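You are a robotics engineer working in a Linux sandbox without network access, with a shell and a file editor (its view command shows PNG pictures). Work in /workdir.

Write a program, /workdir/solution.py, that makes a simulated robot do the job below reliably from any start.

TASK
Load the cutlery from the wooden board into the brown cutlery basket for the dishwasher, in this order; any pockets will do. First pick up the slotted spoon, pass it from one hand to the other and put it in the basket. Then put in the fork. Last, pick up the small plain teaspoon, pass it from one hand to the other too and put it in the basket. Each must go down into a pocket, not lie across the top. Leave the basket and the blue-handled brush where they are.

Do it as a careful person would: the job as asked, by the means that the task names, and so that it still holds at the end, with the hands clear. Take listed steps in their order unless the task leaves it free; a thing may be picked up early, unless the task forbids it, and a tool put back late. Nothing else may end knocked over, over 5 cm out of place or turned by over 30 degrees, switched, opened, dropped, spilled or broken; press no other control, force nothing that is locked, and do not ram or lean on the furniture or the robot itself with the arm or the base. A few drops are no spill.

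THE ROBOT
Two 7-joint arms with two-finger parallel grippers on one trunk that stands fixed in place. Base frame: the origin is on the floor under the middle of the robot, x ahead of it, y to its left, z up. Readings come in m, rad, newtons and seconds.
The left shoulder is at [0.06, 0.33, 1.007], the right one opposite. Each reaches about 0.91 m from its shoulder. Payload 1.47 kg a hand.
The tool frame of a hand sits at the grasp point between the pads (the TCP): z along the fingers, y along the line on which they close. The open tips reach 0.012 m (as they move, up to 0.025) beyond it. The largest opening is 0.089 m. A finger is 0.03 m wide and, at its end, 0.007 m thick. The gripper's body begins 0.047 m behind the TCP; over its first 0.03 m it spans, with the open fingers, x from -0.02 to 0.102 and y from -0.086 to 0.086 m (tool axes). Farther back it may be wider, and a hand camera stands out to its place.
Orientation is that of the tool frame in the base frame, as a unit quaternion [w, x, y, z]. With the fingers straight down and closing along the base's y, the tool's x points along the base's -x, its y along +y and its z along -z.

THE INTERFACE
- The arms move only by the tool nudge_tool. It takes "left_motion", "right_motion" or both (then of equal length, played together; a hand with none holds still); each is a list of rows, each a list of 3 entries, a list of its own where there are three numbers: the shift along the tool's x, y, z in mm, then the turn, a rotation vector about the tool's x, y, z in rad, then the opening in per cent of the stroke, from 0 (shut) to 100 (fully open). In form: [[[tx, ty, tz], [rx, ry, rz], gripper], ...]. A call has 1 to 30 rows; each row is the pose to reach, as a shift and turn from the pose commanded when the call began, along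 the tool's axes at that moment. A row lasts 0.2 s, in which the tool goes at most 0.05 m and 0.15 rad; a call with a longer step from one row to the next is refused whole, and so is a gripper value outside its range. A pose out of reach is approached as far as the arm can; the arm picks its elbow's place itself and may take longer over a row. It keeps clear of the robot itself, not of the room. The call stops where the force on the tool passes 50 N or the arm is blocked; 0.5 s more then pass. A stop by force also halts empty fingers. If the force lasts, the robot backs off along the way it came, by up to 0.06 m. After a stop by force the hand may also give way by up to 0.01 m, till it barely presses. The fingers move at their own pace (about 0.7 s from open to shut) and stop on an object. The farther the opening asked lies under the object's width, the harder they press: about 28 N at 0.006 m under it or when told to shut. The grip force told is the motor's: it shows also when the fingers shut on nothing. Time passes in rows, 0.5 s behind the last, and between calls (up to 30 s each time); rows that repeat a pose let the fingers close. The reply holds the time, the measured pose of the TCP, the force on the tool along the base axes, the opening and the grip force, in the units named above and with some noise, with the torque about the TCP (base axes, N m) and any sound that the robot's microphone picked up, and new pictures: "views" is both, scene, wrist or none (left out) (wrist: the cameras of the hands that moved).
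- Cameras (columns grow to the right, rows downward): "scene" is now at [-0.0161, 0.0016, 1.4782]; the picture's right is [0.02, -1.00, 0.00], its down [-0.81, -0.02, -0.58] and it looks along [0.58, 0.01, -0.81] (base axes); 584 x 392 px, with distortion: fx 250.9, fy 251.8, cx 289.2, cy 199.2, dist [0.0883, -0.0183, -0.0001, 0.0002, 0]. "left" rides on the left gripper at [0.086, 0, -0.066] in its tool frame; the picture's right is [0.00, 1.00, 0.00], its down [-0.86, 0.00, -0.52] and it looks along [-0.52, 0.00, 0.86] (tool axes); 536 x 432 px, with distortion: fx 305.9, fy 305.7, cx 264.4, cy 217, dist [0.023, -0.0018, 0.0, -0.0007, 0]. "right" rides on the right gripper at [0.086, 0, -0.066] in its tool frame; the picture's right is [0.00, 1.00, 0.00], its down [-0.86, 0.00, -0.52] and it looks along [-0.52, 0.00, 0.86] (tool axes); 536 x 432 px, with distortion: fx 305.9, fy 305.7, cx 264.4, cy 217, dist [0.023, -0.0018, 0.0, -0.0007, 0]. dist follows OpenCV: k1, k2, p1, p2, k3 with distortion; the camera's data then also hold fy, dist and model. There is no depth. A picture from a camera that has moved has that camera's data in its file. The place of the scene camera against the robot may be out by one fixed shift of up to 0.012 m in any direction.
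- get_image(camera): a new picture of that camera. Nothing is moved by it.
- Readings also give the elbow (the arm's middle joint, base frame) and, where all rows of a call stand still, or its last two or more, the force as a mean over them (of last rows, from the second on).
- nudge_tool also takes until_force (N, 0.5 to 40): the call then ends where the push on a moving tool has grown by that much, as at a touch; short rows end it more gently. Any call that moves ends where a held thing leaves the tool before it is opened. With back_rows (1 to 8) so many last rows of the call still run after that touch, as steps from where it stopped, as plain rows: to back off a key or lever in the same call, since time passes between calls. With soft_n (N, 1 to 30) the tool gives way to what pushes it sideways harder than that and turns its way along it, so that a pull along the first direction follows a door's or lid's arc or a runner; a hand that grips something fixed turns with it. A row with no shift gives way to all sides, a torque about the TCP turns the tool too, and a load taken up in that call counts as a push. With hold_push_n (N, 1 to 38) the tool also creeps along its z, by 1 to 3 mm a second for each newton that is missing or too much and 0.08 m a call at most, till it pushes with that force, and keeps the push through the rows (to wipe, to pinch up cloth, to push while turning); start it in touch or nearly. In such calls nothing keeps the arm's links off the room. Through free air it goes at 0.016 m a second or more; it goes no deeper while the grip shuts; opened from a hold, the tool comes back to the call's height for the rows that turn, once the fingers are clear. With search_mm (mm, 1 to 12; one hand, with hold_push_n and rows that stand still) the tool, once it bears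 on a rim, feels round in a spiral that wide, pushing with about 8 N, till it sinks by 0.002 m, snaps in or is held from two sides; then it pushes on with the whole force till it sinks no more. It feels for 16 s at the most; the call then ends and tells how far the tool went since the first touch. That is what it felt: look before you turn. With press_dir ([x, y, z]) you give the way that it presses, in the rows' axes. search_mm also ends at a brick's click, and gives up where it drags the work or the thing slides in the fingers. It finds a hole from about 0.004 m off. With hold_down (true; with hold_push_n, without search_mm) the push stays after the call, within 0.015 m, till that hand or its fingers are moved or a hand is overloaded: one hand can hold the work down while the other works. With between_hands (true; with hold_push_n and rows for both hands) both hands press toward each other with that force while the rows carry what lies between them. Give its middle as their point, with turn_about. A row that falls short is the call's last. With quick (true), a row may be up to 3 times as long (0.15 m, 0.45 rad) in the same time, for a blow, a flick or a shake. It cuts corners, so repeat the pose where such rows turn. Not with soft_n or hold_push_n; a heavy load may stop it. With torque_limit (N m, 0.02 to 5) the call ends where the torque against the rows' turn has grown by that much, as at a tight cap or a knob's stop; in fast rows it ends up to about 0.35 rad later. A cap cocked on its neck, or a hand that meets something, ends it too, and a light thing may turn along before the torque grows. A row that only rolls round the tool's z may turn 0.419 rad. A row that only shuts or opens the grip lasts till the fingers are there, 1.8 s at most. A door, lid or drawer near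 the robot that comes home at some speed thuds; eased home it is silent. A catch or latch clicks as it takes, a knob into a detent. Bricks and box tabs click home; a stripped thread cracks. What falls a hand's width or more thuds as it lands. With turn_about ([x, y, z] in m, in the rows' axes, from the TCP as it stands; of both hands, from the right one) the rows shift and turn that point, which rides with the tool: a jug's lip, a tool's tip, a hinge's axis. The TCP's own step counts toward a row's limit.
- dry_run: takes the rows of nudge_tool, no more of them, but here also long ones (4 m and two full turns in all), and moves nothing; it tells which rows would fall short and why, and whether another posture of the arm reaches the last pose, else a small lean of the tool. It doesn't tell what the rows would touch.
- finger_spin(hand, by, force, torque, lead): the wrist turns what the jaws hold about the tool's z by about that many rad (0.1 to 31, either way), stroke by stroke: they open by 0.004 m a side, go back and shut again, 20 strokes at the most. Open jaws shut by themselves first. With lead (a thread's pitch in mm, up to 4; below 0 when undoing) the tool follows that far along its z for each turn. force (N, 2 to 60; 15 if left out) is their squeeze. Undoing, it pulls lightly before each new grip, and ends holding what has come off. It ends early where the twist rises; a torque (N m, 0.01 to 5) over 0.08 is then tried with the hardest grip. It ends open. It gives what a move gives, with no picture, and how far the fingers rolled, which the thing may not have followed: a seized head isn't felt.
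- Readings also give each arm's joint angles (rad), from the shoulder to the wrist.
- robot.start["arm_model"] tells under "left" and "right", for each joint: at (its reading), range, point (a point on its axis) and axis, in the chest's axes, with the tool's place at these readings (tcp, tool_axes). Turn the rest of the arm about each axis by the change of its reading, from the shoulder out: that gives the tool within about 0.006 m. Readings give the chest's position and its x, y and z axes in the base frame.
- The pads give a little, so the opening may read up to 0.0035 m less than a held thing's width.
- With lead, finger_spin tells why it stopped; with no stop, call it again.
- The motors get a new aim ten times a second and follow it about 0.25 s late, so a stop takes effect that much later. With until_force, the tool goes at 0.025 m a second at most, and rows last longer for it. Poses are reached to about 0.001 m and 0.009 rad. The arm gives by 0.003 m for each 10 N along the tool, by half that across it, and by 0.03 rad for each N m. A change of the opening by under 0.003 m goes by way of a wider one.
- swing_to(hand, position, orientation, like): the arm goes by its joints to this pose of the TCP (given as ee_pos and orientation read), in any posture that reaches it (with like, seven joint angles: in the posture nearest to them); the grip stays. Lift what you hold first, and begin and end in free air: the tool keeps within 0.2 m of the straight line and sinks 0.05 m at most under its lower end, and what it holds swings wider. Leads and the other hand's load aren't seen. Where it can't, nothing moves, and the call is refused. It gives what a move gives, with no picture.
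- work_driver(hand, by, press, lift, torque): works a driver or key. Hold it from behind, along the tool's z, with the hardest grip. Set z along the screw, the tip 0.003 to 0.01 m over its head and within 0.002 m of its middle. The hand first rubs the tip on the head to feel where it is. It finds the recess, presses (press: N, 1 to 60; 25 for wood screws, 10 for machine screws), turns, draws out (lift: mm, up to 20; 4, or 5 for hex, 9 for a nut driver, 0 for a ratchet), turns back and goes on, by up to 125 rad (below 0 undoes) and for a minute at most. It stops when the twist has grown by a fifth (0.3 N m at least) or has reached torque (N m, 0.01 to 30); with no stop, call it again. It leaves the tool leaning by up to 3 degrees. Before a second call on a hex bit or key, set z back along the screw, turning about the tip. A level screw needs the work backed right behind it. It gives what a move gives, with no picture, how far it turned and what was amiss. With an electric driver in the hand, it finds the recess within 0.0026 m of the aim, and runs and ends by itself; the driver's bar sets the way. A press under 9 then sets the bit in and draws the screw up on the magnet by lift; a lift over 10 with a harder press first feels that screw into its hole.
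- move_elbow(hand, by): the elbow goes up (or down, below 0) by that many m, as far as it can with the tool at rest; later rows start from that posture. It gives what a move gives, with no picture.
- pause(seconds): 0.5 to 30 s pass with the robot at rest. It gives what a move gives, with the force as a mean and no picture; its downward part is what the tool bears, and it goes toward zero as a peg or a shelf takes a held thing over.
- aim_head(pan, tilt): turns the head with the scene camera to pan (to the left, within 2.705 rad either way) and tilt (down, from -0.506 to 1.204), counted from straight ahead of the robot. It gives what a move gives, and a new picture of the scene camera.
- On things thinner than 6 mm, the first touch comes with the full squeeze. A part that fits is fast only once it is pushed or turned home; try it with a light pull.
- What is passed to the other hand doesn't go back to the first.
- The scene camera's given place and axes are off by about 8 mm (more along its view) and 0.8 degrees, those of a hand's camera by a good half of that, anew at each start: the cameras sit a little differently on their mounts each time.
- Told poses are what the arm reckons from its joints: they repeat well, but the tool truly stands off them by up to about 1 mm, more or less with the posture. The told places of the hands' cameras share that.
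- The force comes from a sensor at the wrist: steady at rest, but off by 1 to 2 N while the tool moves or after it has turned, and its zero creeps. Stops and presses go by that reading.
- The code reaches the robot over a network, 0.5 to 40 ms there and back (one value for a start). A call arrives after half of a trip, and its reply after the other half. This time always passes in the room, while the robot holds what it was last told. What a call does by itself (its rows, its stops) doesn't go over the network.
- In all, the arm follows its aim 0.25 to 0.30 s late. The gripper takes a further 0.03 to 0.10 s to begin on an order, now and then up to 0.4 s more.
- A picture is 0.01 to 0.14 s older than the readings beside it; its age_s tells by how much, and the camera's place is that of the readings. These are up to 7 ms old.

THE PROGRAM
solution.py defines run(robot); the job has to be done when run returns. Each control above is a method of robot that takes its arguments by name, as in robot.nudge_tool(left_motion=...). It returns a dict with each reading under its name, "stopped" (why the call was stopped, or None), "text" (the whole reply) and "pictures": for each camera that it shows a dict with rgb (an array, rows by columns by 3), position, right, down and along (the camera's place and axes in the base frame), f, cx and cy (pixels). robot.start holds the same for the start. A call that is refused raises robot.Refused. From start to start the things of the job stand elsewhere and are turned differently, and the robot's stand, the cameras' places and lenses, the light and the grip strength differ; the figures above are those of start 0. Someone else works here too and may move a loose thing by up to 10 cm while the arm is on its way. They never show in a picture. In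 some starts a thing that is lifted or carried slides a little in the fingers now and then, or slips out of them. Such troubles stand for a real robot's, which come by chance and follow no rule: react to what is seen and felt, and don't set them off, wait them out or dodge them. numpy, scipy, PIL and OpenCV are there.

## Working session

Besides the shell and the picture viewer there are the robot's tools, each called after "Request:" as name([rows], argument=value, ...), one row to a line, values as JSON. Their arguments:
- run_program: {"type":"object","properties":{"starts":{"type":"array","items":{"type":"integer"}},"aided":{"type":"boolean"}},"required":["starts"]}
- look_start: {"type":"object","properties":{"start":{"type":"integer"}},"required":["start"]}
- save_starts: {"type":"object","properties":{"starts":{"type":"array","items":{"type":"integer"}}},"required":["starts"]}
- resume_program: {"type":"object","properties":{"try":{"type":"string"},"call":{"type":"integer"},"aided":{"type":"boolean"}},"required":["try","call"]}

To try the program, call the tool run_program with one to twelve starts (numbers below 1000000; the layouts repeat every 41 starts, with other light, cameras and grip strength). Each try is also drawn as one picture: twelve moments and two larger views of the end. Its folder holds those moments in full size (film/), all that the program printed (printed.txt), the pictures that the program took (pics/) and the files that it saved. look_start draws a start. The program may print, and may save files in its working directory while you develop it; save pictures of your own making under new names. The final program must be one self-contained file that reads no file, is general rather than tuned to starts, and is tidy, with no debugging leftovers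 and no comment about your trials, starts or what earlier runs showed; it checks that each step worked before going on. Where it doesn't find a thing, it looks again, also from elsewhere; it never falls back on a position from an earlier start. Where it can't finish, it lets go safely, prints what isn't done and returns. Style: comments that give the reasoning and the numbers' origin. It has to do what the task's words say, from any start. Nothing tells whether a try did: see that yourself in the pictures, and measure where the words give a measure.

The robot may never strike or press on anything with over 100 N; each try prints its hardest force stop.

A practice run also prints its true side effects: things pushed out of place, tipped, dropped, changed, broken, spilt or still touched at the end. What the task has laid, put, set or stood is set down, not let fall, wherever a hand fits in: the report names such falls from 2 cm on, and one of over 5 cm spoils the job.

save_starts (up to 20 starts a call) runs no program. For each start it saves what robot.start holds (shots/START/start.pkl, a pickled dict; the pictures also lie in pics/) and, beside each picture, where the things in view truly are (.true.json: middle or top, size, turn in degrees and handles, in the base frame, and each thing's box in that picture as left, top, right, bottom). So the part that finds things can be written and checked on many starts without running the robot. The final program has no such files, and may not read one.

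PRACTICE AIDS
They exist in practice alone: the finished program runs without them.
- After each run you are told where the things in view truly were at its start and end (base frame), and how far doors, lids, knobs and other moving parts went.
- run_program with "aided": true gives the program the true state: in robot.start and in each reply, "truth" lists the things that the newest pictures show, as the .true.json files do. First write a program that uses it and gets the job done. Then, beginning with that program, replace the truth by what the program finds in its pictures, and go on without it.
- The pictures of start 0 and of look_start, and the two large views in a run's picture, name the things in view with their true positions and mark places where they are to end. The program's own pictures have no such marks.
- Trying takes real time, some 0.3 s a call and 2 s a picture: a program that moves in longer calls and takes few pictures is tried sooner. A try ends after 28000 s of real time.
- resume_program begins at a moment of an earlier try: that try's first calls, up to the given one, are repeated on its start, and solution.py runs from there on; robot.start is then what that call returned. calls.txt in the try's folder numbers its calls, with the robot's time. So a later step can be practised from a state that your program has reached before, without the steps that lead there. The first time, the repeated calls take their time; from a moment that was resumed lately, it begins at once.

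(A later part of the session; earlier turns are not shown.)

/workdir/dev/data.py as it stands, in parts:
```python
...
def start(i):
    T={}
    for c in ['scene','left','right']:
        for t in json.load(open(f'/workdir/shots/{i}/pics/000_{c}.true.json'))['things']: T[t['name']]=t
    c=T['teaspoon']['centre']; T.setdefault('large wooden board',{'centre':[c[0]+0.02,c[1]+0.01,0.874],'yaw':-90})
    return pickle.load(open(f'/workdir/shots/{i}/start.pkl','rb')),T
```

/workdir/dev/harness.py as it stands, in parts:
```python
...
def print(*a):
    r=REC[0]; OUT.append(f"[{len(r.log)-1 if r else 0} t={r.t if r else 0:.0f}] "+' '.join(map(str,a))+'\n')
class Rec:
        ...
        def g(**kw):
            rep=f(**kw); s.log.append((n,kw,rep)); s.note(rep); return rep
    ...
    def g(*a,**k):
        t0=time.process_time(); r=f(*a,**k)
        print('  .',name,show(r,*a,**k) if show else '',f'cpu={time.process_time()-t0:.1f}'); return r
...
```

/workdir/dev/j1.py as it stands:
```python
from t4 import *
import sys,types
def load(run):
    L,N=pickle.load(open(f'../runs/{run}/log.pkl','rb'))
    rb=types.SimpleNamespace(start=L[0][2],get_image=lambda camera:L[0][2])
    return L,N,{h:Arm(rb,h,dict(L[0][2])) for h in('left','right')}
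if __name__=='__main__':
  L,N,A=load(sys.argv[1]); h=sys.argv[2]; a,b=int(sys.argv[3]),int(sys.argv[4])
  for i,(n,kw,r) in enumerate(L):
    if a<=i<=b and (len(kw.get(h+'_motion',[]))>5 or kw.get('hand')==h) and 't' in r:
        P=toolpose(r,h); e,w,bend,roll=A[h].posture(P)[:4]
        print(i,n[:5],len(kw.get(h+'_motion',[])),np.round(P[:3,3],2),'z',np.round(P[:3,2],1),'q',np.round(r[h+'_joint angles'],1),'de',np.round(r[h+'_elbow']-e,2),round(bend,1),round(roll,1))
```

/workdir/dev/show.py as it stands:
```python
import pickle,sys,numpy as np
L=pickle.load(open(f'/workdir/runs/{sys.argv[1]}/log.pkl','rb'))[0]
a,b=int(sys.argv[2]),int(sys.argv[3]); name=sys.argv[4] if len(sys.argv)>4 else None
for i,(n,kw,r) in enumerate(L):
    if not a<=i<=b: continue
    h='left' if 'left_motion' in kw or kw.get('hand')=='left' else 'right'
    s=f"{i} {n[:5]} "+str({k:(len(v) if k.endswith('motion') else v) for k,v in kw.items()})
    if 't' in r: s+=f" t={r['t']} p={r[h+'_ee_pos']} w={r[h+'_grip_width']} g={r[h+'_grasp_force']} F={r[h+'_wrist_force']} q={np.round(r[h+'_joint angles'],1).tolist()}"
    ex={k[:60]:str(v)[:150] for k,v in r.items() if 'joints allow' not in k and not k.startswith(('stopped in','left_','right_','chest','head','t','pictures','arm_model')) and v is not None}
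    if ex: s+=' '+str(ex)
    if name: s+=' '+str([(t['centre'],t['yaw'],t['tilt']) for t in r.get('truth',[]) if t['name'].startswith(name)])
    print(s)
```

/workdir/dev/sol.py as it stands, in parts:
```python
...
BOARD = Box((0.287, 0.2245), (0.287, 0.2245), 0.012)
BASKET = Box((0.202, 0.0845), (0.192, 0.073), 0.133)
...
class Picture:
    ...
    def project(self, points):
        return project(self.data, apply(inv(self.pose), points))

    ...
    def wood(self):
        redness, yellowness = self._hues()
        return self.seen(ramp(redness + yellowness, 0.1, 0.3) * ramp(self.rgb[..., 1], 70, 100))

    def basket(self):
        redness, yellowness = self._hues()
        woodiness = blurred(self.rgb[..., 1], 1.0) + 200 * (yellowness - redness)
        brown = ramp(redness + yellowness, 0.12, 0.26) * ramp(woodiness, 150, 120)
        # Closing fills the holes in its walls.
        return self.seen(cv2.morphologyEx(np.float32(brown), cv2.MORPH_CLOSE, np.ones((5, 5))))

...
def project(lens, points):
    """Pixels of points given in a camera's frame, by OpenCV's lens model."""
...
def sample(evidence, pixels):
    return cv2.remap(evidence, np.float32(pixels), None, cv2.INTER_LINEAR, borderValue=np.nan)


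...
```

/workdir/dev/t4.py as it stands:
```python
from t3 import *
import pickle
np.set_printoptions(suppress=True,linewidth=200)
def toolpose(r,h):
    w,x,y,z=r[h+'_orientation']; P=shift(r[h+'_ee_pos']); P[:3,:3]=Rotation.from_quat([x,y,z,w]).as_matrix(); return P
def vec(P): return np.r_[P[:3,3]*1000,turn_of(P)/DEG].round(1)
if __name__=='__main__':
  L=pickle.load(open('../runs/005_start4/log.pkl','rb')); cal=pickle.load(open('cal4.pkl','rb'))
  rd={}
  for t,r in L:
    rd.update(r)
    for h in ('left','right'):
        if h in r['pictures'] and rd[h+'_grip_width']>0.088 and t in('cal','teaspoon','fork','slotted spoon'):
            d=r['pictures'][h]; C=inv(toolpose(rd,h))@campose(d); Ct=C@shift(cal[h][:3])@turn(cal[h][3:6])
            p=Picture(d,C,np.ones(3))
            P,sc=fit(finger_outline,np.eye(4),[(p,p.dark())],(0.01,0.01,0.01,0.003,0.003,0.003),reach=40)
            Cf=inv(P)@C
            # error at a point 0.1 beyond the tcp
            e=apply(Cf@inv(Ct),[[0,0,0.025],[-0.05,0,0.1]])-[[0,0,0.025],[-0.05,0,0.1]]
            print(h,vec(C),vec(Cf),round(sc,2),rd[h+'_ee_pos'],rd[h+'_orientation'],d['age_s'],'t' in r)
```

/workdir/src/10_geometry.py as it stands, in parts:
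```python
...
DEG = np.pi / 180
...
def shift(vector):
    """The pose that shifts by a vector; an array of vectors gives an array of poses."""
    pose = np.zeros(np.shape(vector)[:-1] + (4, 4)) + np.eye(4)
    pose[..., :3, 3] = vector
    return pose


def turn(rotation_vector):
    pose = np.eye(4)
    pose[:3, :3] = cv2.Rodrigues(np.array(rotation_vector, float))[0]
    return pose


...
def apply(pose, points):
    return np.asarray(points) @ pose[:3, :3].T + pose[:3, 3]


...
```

View /workdir/tmp/m.png

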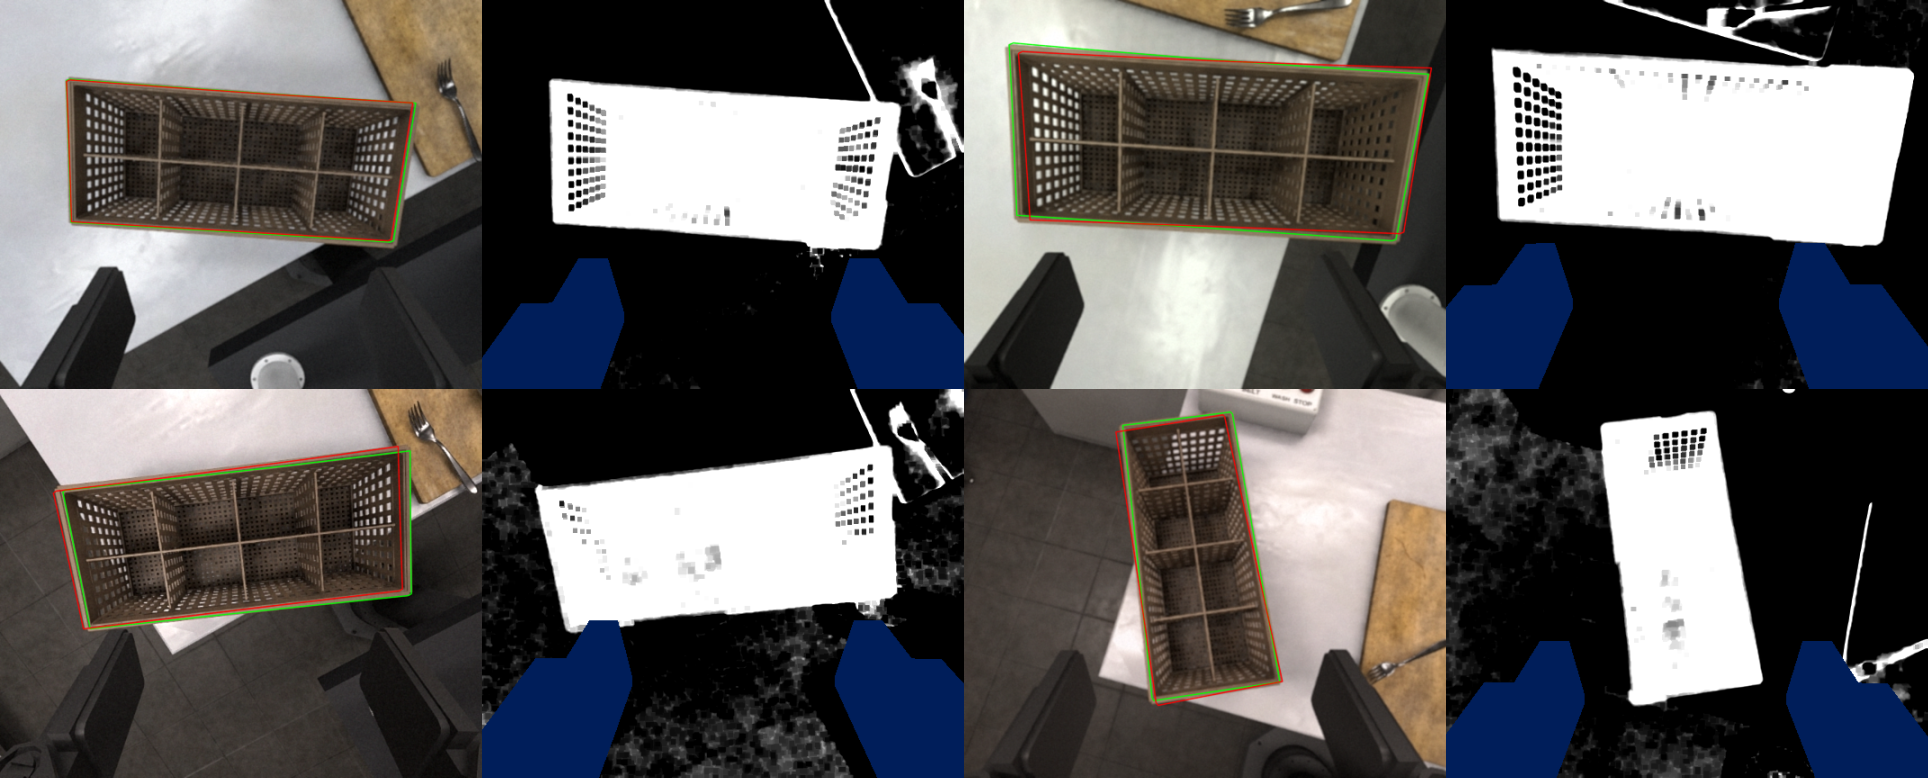

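```bash
cd /workdir/dev && cat > b2.py <<'E'
from j1 import *
def sides(p,e,P,half,z=0):
    out=[]
    for ax in(0,1):
        for sg in(1,-1):
            t=np.linspace(-0.85,0.85,60)*half[1-ax]; o=np.arange(-0.02,0.02,0.0004)
            G=np.zeros((60,len(o),3)); G[...,ax]=sg*(half[ax]+o); G[...,1-ax]=t[:,None]
            v=sample(e,p.project(apply(P,G))); g=v[:,:-8]-v[:,8:]; ok=np.isfinite(g).all(1)&(np.nan_to_num(g).max(1)>0.3)
            out.append(np.median(o[4:-4][g[ok].argmax(1)])*1000 if ok.sum()>10 else np.nan)
    return np.round(out,1)
for s in (0,1,2,4,5,6,7,9,10):
    L,N,A=load(f'009_start{s}'); _,T=start(s)
    K=shift([*T['cutlery basket']['centre'][:2],1.001])@turn(Z*(T['cutlery basket']['yaw']+90)*DEG)
    B=shift([*T['large wooden board']['centre'][:2],0.88])@turn(Z*np.pi/2)
    n=[n for n in N if n[0]=='basket'][0]; d,pose,hid,cast=n[2]; p=Picture(d,pose,cast); p.hidden=hid
    k=sides(p,p.basket(),K,BASKET.half)
    n=[n for n in N if n[0]=='pieces'][0]; d,pose,hid,cast=n[2][0]; p=Picture(d,pose,cast); p.hidden=hid
    b=sides(p,p.wood(),B,BOARD.half)
    print(s,'basket',k,k.reshape(2,2).mean(1),'board',b,b.reshape(2,2).mean(1))
print(T['cutlery basket'],T['large wooden board'])
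E
python3 b2.py
```

```text
0 basket [ 5.4 -0.4 -0.4  4. ] [2.5 1.8] board [-4.  0.  0. -4.] [-2. -2.]
1 basket [ 4.4  0.  -0.4  3.6] [2.2 1.6] board [-2.8  0.8 -1.2 -1.2] [-1.  -1.2]
2 basket [2.8 9.6 2.8 2.8] [6.2 2.8] board [-1.6 -1.2 -2.   0.4] [-1.4 -0.8]
4 basket [-0.8  6.8  0.8  3.2] [3. 2.] board [-4.8  0.8 -2.  -1.2] [-2.  -1.6]
5 basket [3.6 2.4 6.8 0. ] [3.  3.4] board [-0.4 -2.   1.4 -3.6] [-1.2 -1.1]
6 basket [-2.8  7.   2.4 -0.4] [2.1 1. ] board [-2.2 -0.4 -1.2 -1.8] [-1.3 -1.5]
7 basket [3.8 0.8 0.8 2.8] [2.3 1.8] board [-2.  -0.4 -0.4 -2.8] [-1.2 -1.6]
9 basket [ nan -2.   0.4 -1.6] [ nan -0.6] board [-2.   0.  -2.4  1.2] [-1.  -0.6]
10 basket [ 1.6 -2.4 -1.6 -2.4] [-0.4 -2. ] board [ 2.8 -5.2  2.  -4.4] [-1.2 -1.2]
{'name': 'cutlery basket', 'centre': [0.502, 0.394, 0.934], 'size': [0.169, 0.404, 0.133], 'yaw': 179.0, 'tilt': 0, 'foot_top_z': [0.868, 1.001], 'box': [476, 152, 537, 303]} {'name': 'large wooden board', 'centre': [0.555, -0.21, 0.874], 'size': [0.574, 0.449, 0.012], 'yaw': -90.0, 'tilt': 0, 'foot_top_z': [0.868, 0.88], 'box': [-10, 78, 448, 326]}
```

```bash
cd /workdir/dev && cat > sl.py <<'E'
import pickle,sys,glob,numpy as np
# list every hold: hand, duration, path length, openings, how it ended
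for pat in sys.argv[1:]:
 for d in sorted(glob.glob(f'/workdir/runs/{pat}*')):
  L=pickle.load(open(d+'/log.pkl','rb'))[0]; out=[]
  for h in('left','right'):
    cur=None
    for i,(n,kw,r) in enumerate(L):
        if 't' not in r: continue
        w=r[h+'_grip_width']; asked=kw[h+'_motion'][-1][2] if n=='nudge_tool' and h+'_motion' in kw else None
        if cur is None:
            if asked==0 and w>0.001: cur=dict(i=i,t=r['t'],w=[w],g=[r[h+'_grasp_force']],tp=r['t'])
        elif asked or w<0.001:
            out.append((cur['i'],f"{h[0]}{cur['i']} w{cur['w'][0]*1000:.0f}>{cur['w'][-1]*1000:.1f} g{np.median(cur['g']):.0f} "+(f"ok{r['t']-cur['t']:.0f}s" if asked else f"SLIP@{i} {cur['tp']-cur['t']:.0f}-{r['t']-cur['t']:.0f}s {(r['stopped'] or '')[8:18]}"))); cur=None
        else: cur['w'].append(w); cur['g'].append(r[h+'_grasp_force']); cur['tp']=r['t']
  if out: print(d.split('/')[-1],' | '.join(s for _,s in sorted(out)))
E
python3 sl.py 008 009; python3 show.py 009_start10 25 28 | cut -c1-330; python3 show.py 009_start10 83 86 | cut -c1-330;  python3 show.py 009_start10 162 165 | cut -c1-330; grep -n "views" ../runs/009_start10/out.txt | sed 's/pitch/p/g; s/roll/r/g; s/  . note_pieces//' | cut -c1-250 | tail -22
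```

```text
008_start3 r21 w11>10.8 g28 ok23s | l27 w3>2.8 g25 ok20s | r47 w23>23.2 g28 ok19s | r67 w7>6.9 g14 SLIP@69 1-3s in row 1 ( | r81 w7>6.9 g27 ok18s | l86 w4>3.7 g26 SLIP@90 6-12s in row 15  | l106 w28>28.3 g28 ok18s
009_start10 r25 w11>10.8 g14 SLIP@27 1-2s in row 3 ( | r41 w11>10.4 g28 ok16s | l46 w3>2.9 g25 ok22s | l66 w23>23.1 g28 SLIP@68 1-6s in row 18  | r83 w22>22.0 g28 SLIP@85 1-5s in row 19  | r101 w22>22.0 g28 SLIP@103 1-5s in row 18  | r117 w23>22.7 g28 ok17s | r137 w6>5.2 g27 SLIP@140 4-7s  | r154 w6>6.8 g27 ok15s | l159 w4>3.6 g26 SLIP@164 9-14s in row 21 
009_start2 r25 w11>10.9 g25 ok21s | l31 w3>2.9 g22 ok24s
009_start4 r34 w11>10.8 g28 ok18s | l39 w3>2.9 g25 ok24s | l134 w22>22.1 g28 ok18s | r153 w6>6.5 g27 ok15s | l158 w4>3.6 g25 SLIP@162 7-12s in row 22 
009_start5 r35 w11>10.9 g28 ok22s | l41 w3>2.9 g25 ok25s | l61 w22>22.1 g28 ok20s | r80 w6>6.4 g27 ok15s | l85 w4>3.5 g25 ok23s
009_start7 r25 w11>10.4 g28 ok22s | l31 w3>2.8 g25 ok23s
009_start9 r25 w11>10.4 g28 ok21s | l31 w3>2.9 g25 ok24s | l51 w22>22.0 g28 ok20s | r70 w6>5.6 g14 SLIP@72 1-2s in row 3 ( | r86 w6>6.5 g27 ok15s | l91 w4>3.6 g25 ok22s
25 nudge {'right_motion': 5} t=59.4 p=[0.4291, -0.1246, 0.9054] w=0.0108 g=28.3 F=[0.1, -0.1, 0.8] q=[0.1, -0.1, 0.4, 2.3, 0.0, 0.9, 0.2]
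26 nudge {'right_motion': 1} t=60.1 p=[0.4287, -0.1252, 0.9354] w=0.0108 g=0.0 F=[0.1, -0.2, 0.3] q=[0.1, -0.1, 0.4, 2.3, 0.1, 1.0, 0.1]
27 nudge {'right_motion': 21} t=61.3 p=[0.4296, -0.1223, 0.9433] w=0.0 g=22.9 F=[-0.2, -0.1, 0.0] q=[0.1, -0.1, 0.4, 2.3, 0.1, 1.0, 0.2] {'stopped': 'stopped in row 3 (right hand): the held thing left the tool; the commanded pose is now the measured one'}
28 nudge {'right_motion': 2} t=62.6 p=[0.4296, -0.1221, 0.9433] w=0.0179 g=0.1 F=[-0.1, -0.1, -0.1] q=[0.1, -0.1, 0.4, 2.3, 0.1, 1.0, 0.2]
83 nudge {'right_motion': 5} t=204.7 p=[0.5823, -0.1076, 0.9078] w=0.022 g=27.7 F=[0.1, 0.0, 0.0] q=[0.3, 0.3, 0.0, 1.8, 0.2, 0.9, 1.9]
84 nudge {'right_motion': 1} t=205.4 p=[0.5818, -0.1077, 0.9371] w=0.022 g=28.2 F=[0.0, 0.0, -0.9] q=[0.3, 0.3, 0.0, 1.8, 0.2, 1.0, 1.9]
85 nudge {'right_motion': 21} t=209.9 p=[0.5474, -0.0387, 1.0458] w=0.0 g=22.6 F=[0.4, 1.5, -1.5] q=[0.3, -0.1, 0.3, 2.2, -1.6, 0.5, 2.2] {'stopped': 'stopped in row 19 (right hand): the held thing left the tool; the commanded pose is now the measured one'}
86 nudge {'left_motion': 2} t=211.0 p=[0.2804, 0.5295, 1.2091] w=0.036 g=0.0 F=[0.3, 0.4, -0.4] q=[-0.4, -0.5, -0.2, 1.8, -0.1, 1.8, -0.6]
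162 nudge {'right_motion': 18} t=401.7 p=[0.2786, -0.5286, 1.2067] w=0.0248 g=0.1 F=[0.4, -0.5, -0.2] q=[1.9, -1.4, -0.2, 1.6, -0.9, 2.8, 0.9] {'hardest press of base, trunk or arm so far': '32 N', 'stops so far': '1'}
163 nudge {'left_motion': 10} t=404.5 p=[0.557, -0.0295, 1.0275] w=0.0036 g=25.7 F=[0.0, 0.1, -0.3] q=[0.5, 0.5, 0.2, 1.2, -0.1, 1.4, 0.7] {'hardest press of base, trunk or arm so far': '32 N', 'stops so far': '1'}
164 nudge {'left_motion': 21} t=409.8 p=[0.5369, 0.5364, 1.156] w=0.0 g=22.7 F=[-0.4, 0.4, -0.1] q=[-0.3, 0.2, -0.2, 1.2, 0.1, 1.7, -0.5] {'stopped': 'stopped in row 21 (left hand): the held thing left the tool; the commanded pose is now the measured one', 'heard': 'thud', 'hardest press of base, trunk or arm so far': '32 N', 's
165 nudge {'left_motion': 2} t=410.9 p=[0.5369, 0.5363, 1.156] w=0.0179 g=0.1 F=[-0.3, 0.3, -0.1] q=[-0.3, 0.2, -0.2, 1.2, 0.1, 1.7, -0.5] {'hardest press of base, trunk or arm so far': '32 N', 'stops so far': '1'}
85:[202 t=506]  views 1 cpu=0.4
86:[204 t=510]  views 1 cpu=0.6
87:[207 t=517]  views 1 cpu=0.7
88:[209 t=520]  views 1 cpu=0.6
89:[211 t=524]  views 1 cpu=0.7
90:[213 t=526]  views 1 | teas [656, 513, 874] yaw 97 p -0 r 90 err [117, 80, -59] 8 tilt 125 cpu=0.7
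92:[217 t=564]  views 2 cpu=0.6
94:[219 t=567]  views 1 cpu=0.6
95:[222 t=574]  views 1 cpu=0.6
96:[224 t=577]  views 1 cpu=0.6
97:[226 t=580]  views 1 cpu=0.5
98:[228 t=583]  views 1 cpu=0.5
99:[231 t=590]  views 1 cpu=0.5
100:[233 t=593]  views 1 cpu=0.4
101:[235 t=596]  views 1 cpu=0.6
102:[237 t=599]  views 1 cpu=0.6
103:[239 t=602]  views 1 | teas [523, 718, 874] yaw 8 p 0 r 180 err [-16, 285, -59] -81 tilt 125 cpu=0.6
105:[243 t=640]  views 2 cpu=0.5
107:[245 t=643]  views 1 | teas [616, 373, 874] yaw -80 p 0 r 90 err [77, -60, -59] -169 tilt 125 cpu=0.5
109:[249 t=678]  views 2 cpu=0.6
111:[251 t=681]  views 1 | teas [617, 372, 874] yaw -80 p 0 r 90 err [78, -61, -59] -169 tilt 125 cpu=0.5
113:[255 t=716]  views 2 cpu=0.5
```

```bash
cd /workdir && wc -l src/*.py dev/*.py && cat dev/mk.sh && cat src/00_head.py src/10_geometry.py src/20_things.py
```

```text
    83 src/10_geometry.py
   179 src/20_things.py
   313 src/30_vision.py
   192 src/40_arm.py
   235 src/50_plan.py
   308 src/60_job.py
    14 dev/b1.py
    20 dev/b2.py
    39 dev/base0.py
    45 dev/calib.py
    24 dev/cam.py
     7 dev/data.py
    59 dev/harness.py
    12 dev/j1.py
    15 dev/mont.py
    80 dev/quick.py
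    12 dev/show.py
    16 dev/sl.py
  1310 dev/sol.py
    17 dev/sum.py
    19 dev/t1.py
    23 dev/t2.py
    25 dev/t3.py
    20 dev/t4.py
    29 dev/t5.py
    19 dev/v1.py
    29 dev/v2.py
  3144 total
#!/bin/sh
cd /workdir && cat src/*.py > dev/sol.py && cat src/*.py dev/harness.py $1 > solution.py && python3 -c "import solution" && rm -rf __pycache__
import heapq
import itertools
from collections import namedtuple
from contextlib import suppress

import cv2
import numpy as np
from numpy.lib.stride_tricks import sliding_window_view
from numpy.linalg import inv, norm
from scipy.ndimage import maximum_filter1d
from scipy.spatial.distance import cdist
from scipy.spatial.transform import Rotation

# ------------------------------------------------------------------------------------------
# Geometry. A pose is a 4 x 4 matrix; lengths are in m, angles in rad.
# ------------------------------------------------------------------------------------------

X, Y, Z = np.eye(3)
DEG = np.pi / 180
NOTHING = np.zeros((0, 3))


def shift(vector):
    """The pose that shifts by a vector; an array of vectors gives an array of poses."""
    pose = np.zeros(np.shape(vector)[:-1] + (4, 4)) + np.eye(4)
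    pose[..., :3, 3] = vector
    return pose


def turn(rotation_vector):
    pose = np.eye(4)
    pose[:3, :3] = cv2.Rodrigues(np.array(rotation_vector, float))[0]
    return pose


def turn_of(pose):
    return Rotation.from_matrix(pose[:3, :3]).as_rotvec()


def yaw_of(vector):
    return np.arctan2(vector[1], vector[0])


def wrap(angle):
    return (angle + np.pi) % (2 * np.pi) - np.pi


def unit(vectors):
    return vectors / np.maximum(norm(vectors, axis=-1, keepdims=True), 1e-9)


def dot(these, those):
    return np.sum(these * those, axis=-1)


def apply(pose, points):
    return np.asarray(points) @ pose[:3, :3].T + pose[:3, 3]


def along(corners, spacing):
    """Evenly spaced points on the line through the corners."""
    corners = np.asarray(corners, float)
    run = np.r_[0, np.cumsum(norm(np.diff(corners, axis=0), axis=1))]
    at = np.linspace(0, run[-1], int(run[-1] / spacing) + 2)
    return np.column_stack([np.interp(at, run, column) for column in corners.T])


def degrees(*values):
    return np.array(values) * DEG


def fingers_down(yaw, lean=0.0, cant=0.0):
    """The tool's turn with the camera's side toward yaw. A lean tips the fingers to that side,
    a cant tips them along the line on which they close."""
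    return turn(Z * yaw) @ turn(X * (np.pi + cant)) @ turn(Y * lean)


def penalty(value, fine, limit):
    """A cost for planning: 0 up to `fine`, 1 at `limit`, and infinite beyond it."""
    part = (value - fine) / (limit - fine)
    return np.where(part > 1, np.inf, np.maximum(part, 0) ** 2)


# ------------------------------------------------------------------------------------------
# The shapes of the things and of the hand.
# ------------------------------------------------------------------------------------------

class Piece:
    """A piece of cutlery. Its frame lies on the board under the handle's end, x toward the head.

    The profile is in mm, as measured on the piece from above and from the side: the distance from
    the handle's end, half the width there, the height of the edges, and how far the middle sags
    under them."""

    THICKNESS = 0.0025

    def __init__(self, name, to_pass, necks, ends, profile):
        self.name = name
        self.to_pass = to_pass  # whether the task has it go from hand to hand
        self.necks = necks      # where to grip it so that the handle stays free for the other hand
        self.ends = ends        # where to grip it so that the far end reaches down into a pocket
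        self.profile = np.array(profile) / 1000
        self.length = self.profile[-1, 0]
        self.middle = self.point(self.length / 2)
        distance, half, height, sag = along(self.profile, 0.003).T
        # Each cross-section as three points: one edge, the middle, the other edge.
        self.sections = np.stack([np.c_[distance, -half, height],
                                  np.c_[distance, 0 * half, height - sag],
                                  np.c_[distance, half, height]], axis=1)
        self.points = self.sections[::2].reshape(-1, 3)

    def point(self, distance):
        return np.array([distance, 0, np.interp(distance, *self.profile[:, [0, 2]].T)])

    def outline(self, eye):
        """Its outline, anticlockwise as seen from a point of its own frame."""
        across = unit(np.cross(eye - self.middle, X))
        spread, each = self.sections @ across, np.arange(len(self.sections))
        swell = 0.5 * self.THICKNESS * across[2] * Z
        right = self.sections[each, spread.argmin(axis=1)] - swell
        left = self.sections[each, spread.argmax(axis=1)] + swell
        return [np.vstack([right, left[::-1], right[:1]])]


SLOTTED_SPOON = Piece("slotted spoon", True, (0.096, 0.084, 0.106, 0.072), (0.157, 0.050, 0.024), [
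    (0, 1, 1.5, 0), (2, 4.7, 1.5, 0), (6, 8, 1.5, 0), (11.5, 9.3, 1.5, 0), (16, 11.7, 1.5, 0),
    (22, 12, 1.6, 0), (30, 11, 2.2, 0), (36, 8.5, 2.7, 0), (42, 7.2, 3.2, 0), (57, 7.8, 4.4, 0),
    (65, 6.8, 5, 0), (73, 5.3, 5.6, 0), (94, 4.2, 7, 0), (110, 3.4, 7.5, 0), (116, 4, 7.4, 0),
    (125, 5.5, 7, 0), (128, 11, 8, 4), (133, 16.5, 9.5, 7), (140, 20.7, 11, 10),
    (148, 23.3, 12.7, 12), (157, 24, 14.5, 13), (166, 22.8, 16.2, 12), (174, 19.8, 17.8, 10),
    (181, 14.5, 18.8, 7), (186, 8, 19.3, 3), (188, 2, 19.5, 0)])
FORK = Piece("fork", False, (0.085, 0.070), (0.150, 0.140, 0.032), [
    (0, 1, 1.5, 0), (1.5, 3, 1.5, 0), (5, 5.5, 1.4, 0), (12, 6.4, 1.2, 0), (22, 6.6, 2, 0),
    (35, 6.1, 3.4, 0), (53, 4.9, 5.4, 0), (67, 3.8, 7, 0), (87, 2.8, 9.3, 0), (100, 2.5, 9.8, 0),
    (107, 2.5, 8, 0), (112, 3.2, 5.5, 0), (116, 6.5, 3.8, 0), (121, 10.5, 2, 0),
    (126, 11.5, 1.3, 0), (140, 11.2, 3.8, 0), (155, 10.3, 9.6, 0), (171, 8.7, 19, 0)])
TEASPOON = Piece("teaspoon", True, (0.072, 0.064, 0.078), (0.034, 0.024, 0.044, 0.115), [
    (0, 1, 2.5, 0), (2, 3.3, 2.2, 0), (5, 4.5, 1.8, 0), (10, 4.5, 1.3, 0), (20, 4.1, 2, 0),
    (33, 3.7, 4, 0), (47, 3.1, 6.6, 0), (67, 2.4, 10.5, 0), (80, 2, 12.3, 0), (87, 1.9, 13, 0),
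    (94, 3.2, 12.5, 0), (97, 7.5, 11.7, 4), (101, 11, 11, 7), (107, 13.5, 10.2, 8.5),
    (114, 14.3, 9.5, 9), (121, 13.5, 9.6, 8.5), (128, 11.2, 9.7, 7), (134, 8, 9.9, 5),
    (138, 4.8, 10, 2), (140, 2, 10, 0)])
PIECES = (SLOTTED_SPOON, FORK, TEASPOON)  # in the task's order


class Box:
    """An upright box that may taper. Its frame is at the middle of its top, x along its length."""

    def __init__(self, half, foot_half, height):
        self.half, self.foot_half, self.height = np.array(half), np.array(foot_half), height
        self.corners = np.vstack([rectangle(half)[:4], rectangle(foot_half, -height)[:4]])

    def outline(self, eye):
        """Its outline, anticlockwise as seen from a point of its own frame above it."""
        rays = self.corners - eye
        order = cv2.convexHull(np.float32(rays[:, :2] / -rays[:, 2:]), returnPoints=False)[:, 0]
        return [along(self.corners[[*order, order[0]]], 0.006)]


def rectangle(half, z=0.0):
    """The corners, anticlockwise and back to the first."""
    signs = [(-1, -1), (1, -1), (1, 1), (-1, 1), (-1, -1)]
    return np.array([[sx * half[0], sy * half[1], z] for sx, sy in signs])


# All these sizes are measured on the things themselves.
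BOARD = Box((0.287, 0.2245), (0.287, 0.2245), 0.012)
BASKET = Box((0.202, 0.0845), (0.192, 0.073), 0.133)
POCKETS = [np.array([x, y, 0]) for x in (-0.144, -0.049, 0.049, 0.144) for y in (-0.037, 0.037)]
POCKET_HALF = np.array([0.045, 0.035])  # free from the rim down to the floor
POCKET_DEPTH = 0.127
BRUSH_HEIGHT = 0.04

# What a hand can meet of the basket: its outer walls, and the tops of the rim and the dividers.
BASKET_POINTS = np.vstack([along(line, 0.012) for line in [
    *(rectangle(BASKET.half - 0.003, -depth) for depth in (0.025, 0.05, 0.075, 0.1)),
    rectangle(BASKET.half), rectangle(BASKET.half - 0.007),
    [(-0.192, 0, -0.006), (0.192, 0, -0.006)],
    *([(x, -0.073, -0.006), (x, 0.073, -0.006)] for x in (-0.098, 0.0, 0.098))]])

STROKE = 0.089
PAD_HALF = 0.015      # half a finger's width, along the tool's x
LINK_RADIUS = 0.07    # of the wrist and the forearm, with 1 cm to spare
EMPTY = 0.0012        # the thinnest hold reads 2.7 mm, and fingers shut on nothing read 0
RELEASE_PLAY = 0.018  # the fingers open by this much to let go


def tip_reach(opening):
    """How far the tips reach beyond the TCP: the fingers swing on links 55 mm long."""
    return np.sqrt(0.055**2 - (opening / 2 - 0.009) ** 2) - 0.0297


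def hand_boxes(opening):
    """The hand as boxes in the tool frame, each as its lowest and highest corner.

    From the gripper's data, and from the hand's outline as the other hand's camera shows it."""
    half, tip = opening / 2, tip_reach(opening)
    return np.array([
        ((-PAD_HALF, half, tip - 0.025), (PAD_HALF, half + 0.007, tip)),             # finger tips
        ((-PAD_HALF, -half - 0.007, tip - 0.025), (PAD_HALF, -half, tip)),
        ((-PAD_HALF, half, tip - 0.055), (PAD_HALF, half + 0.016, tip - 0.018)),     # fingers
        ((-PAD_HALF, -half - 0.016, tip - 0.055), (PAD_HALF, -half, tip - 0.018)),
        ((-0.012, half, -0.08), (0.012, half + 0.052, tip - 0.05)),                  # links
        ((-0.012, -half - 0.052, -0.08), (0.012, -half, tip - 0.05)),
        ((-0.028, -0.053, -0.08), (0.028, 0.053, -0.043)),                           # palm
        ((-0.04, -0.053, -0.29), (0.04, 0.053, -0.08)),                              # body, wrist
        ((-0.06, -0.02, -0.12), (-0.03, 0.02, -0.078)),                              # box behind
        ((0.03, -0.018, -0.125), (0.108, 0.018, -0.06))])                            # camera


def box_points(boxes, count=2):
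    """Points that fill the boxes, so many to an edge: 2 gives the corners."""
    parts = np.array(list(itertools.product(np.linspace(0, 1, count), repeat=3)))
    return (boxes[:, :1] + parts * (boxes[:, 1:] - boxes[:, :1])).reshape(-1, 3)


def gap_to_boxes(boxes, points):
    outside = np.maximum(boxes[:, None, 0] - points, points - boxes[:, None, 1])
    return norm(np.maximum(outside, 0), axis=2).min()


def gap_to_line(start, end, points):
    way = end - start
    part = np.clip((points - start) @ way / (way @ way), 0, 1)
    return norm(points - start - part[:, None] * way, axis=1).min()


class Counter:
    """What the robot knows of the things on the counter."""

    def __init__(self, board, basket):
        self.board, self.basket = board, basket  # their poses
        self.brush = NOTHING                     # points over it
        self.lying = {}                          # the pose of each piece that was seen lying
        self.loaded = {}                         # the pocket of each piece in the basket

    @property
    def level(self):
        return self.board[2, 3]

    def ground(self, points):
        """The height of what is under the points: the board, or the counter if all are off it."""
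        local = apply(inv(self.board), points)[..., :2]
        on_board = (np.abs(local) < BOARD.half + 0.003).all(axis=-1).any()
        return self.level - (0 if on_board else BOARD.height)

    def from_basket(self, points):
        """The level vectors to the points from the nearest place of the basket."""
        local = apply(inv(self.basket), points)[..., :2]
        return (local - np.clip(local, -BASKET.half, BASKET.half)) @ self.basket[:3, :2].T

    def obstacles(self, but=None):
        """Points on all that the hands must keep off."""
        points = [apply(self.basket, BASKET_POINTS), self.brush]
        points += [apply(pose, piece.points) for piece, pose in self.lying.items() if piece != but]
        for piece, pocket in self.loaded.items():  # it may stand upright or lean out any way
            for spread, part in ((0.4, 1.0), (1.0, 1.0), (1.4, 0.7)):
                ring = rectangle(spread * POCKET_HALF, part * (piece.length - POCKET_DEPTH))
                points.append(apply(self.basket, POCKETS[pocket] + along(ring, 0.012)))
        return np.vstack(points)

cat: src/00_head.py: No such file or directory
```

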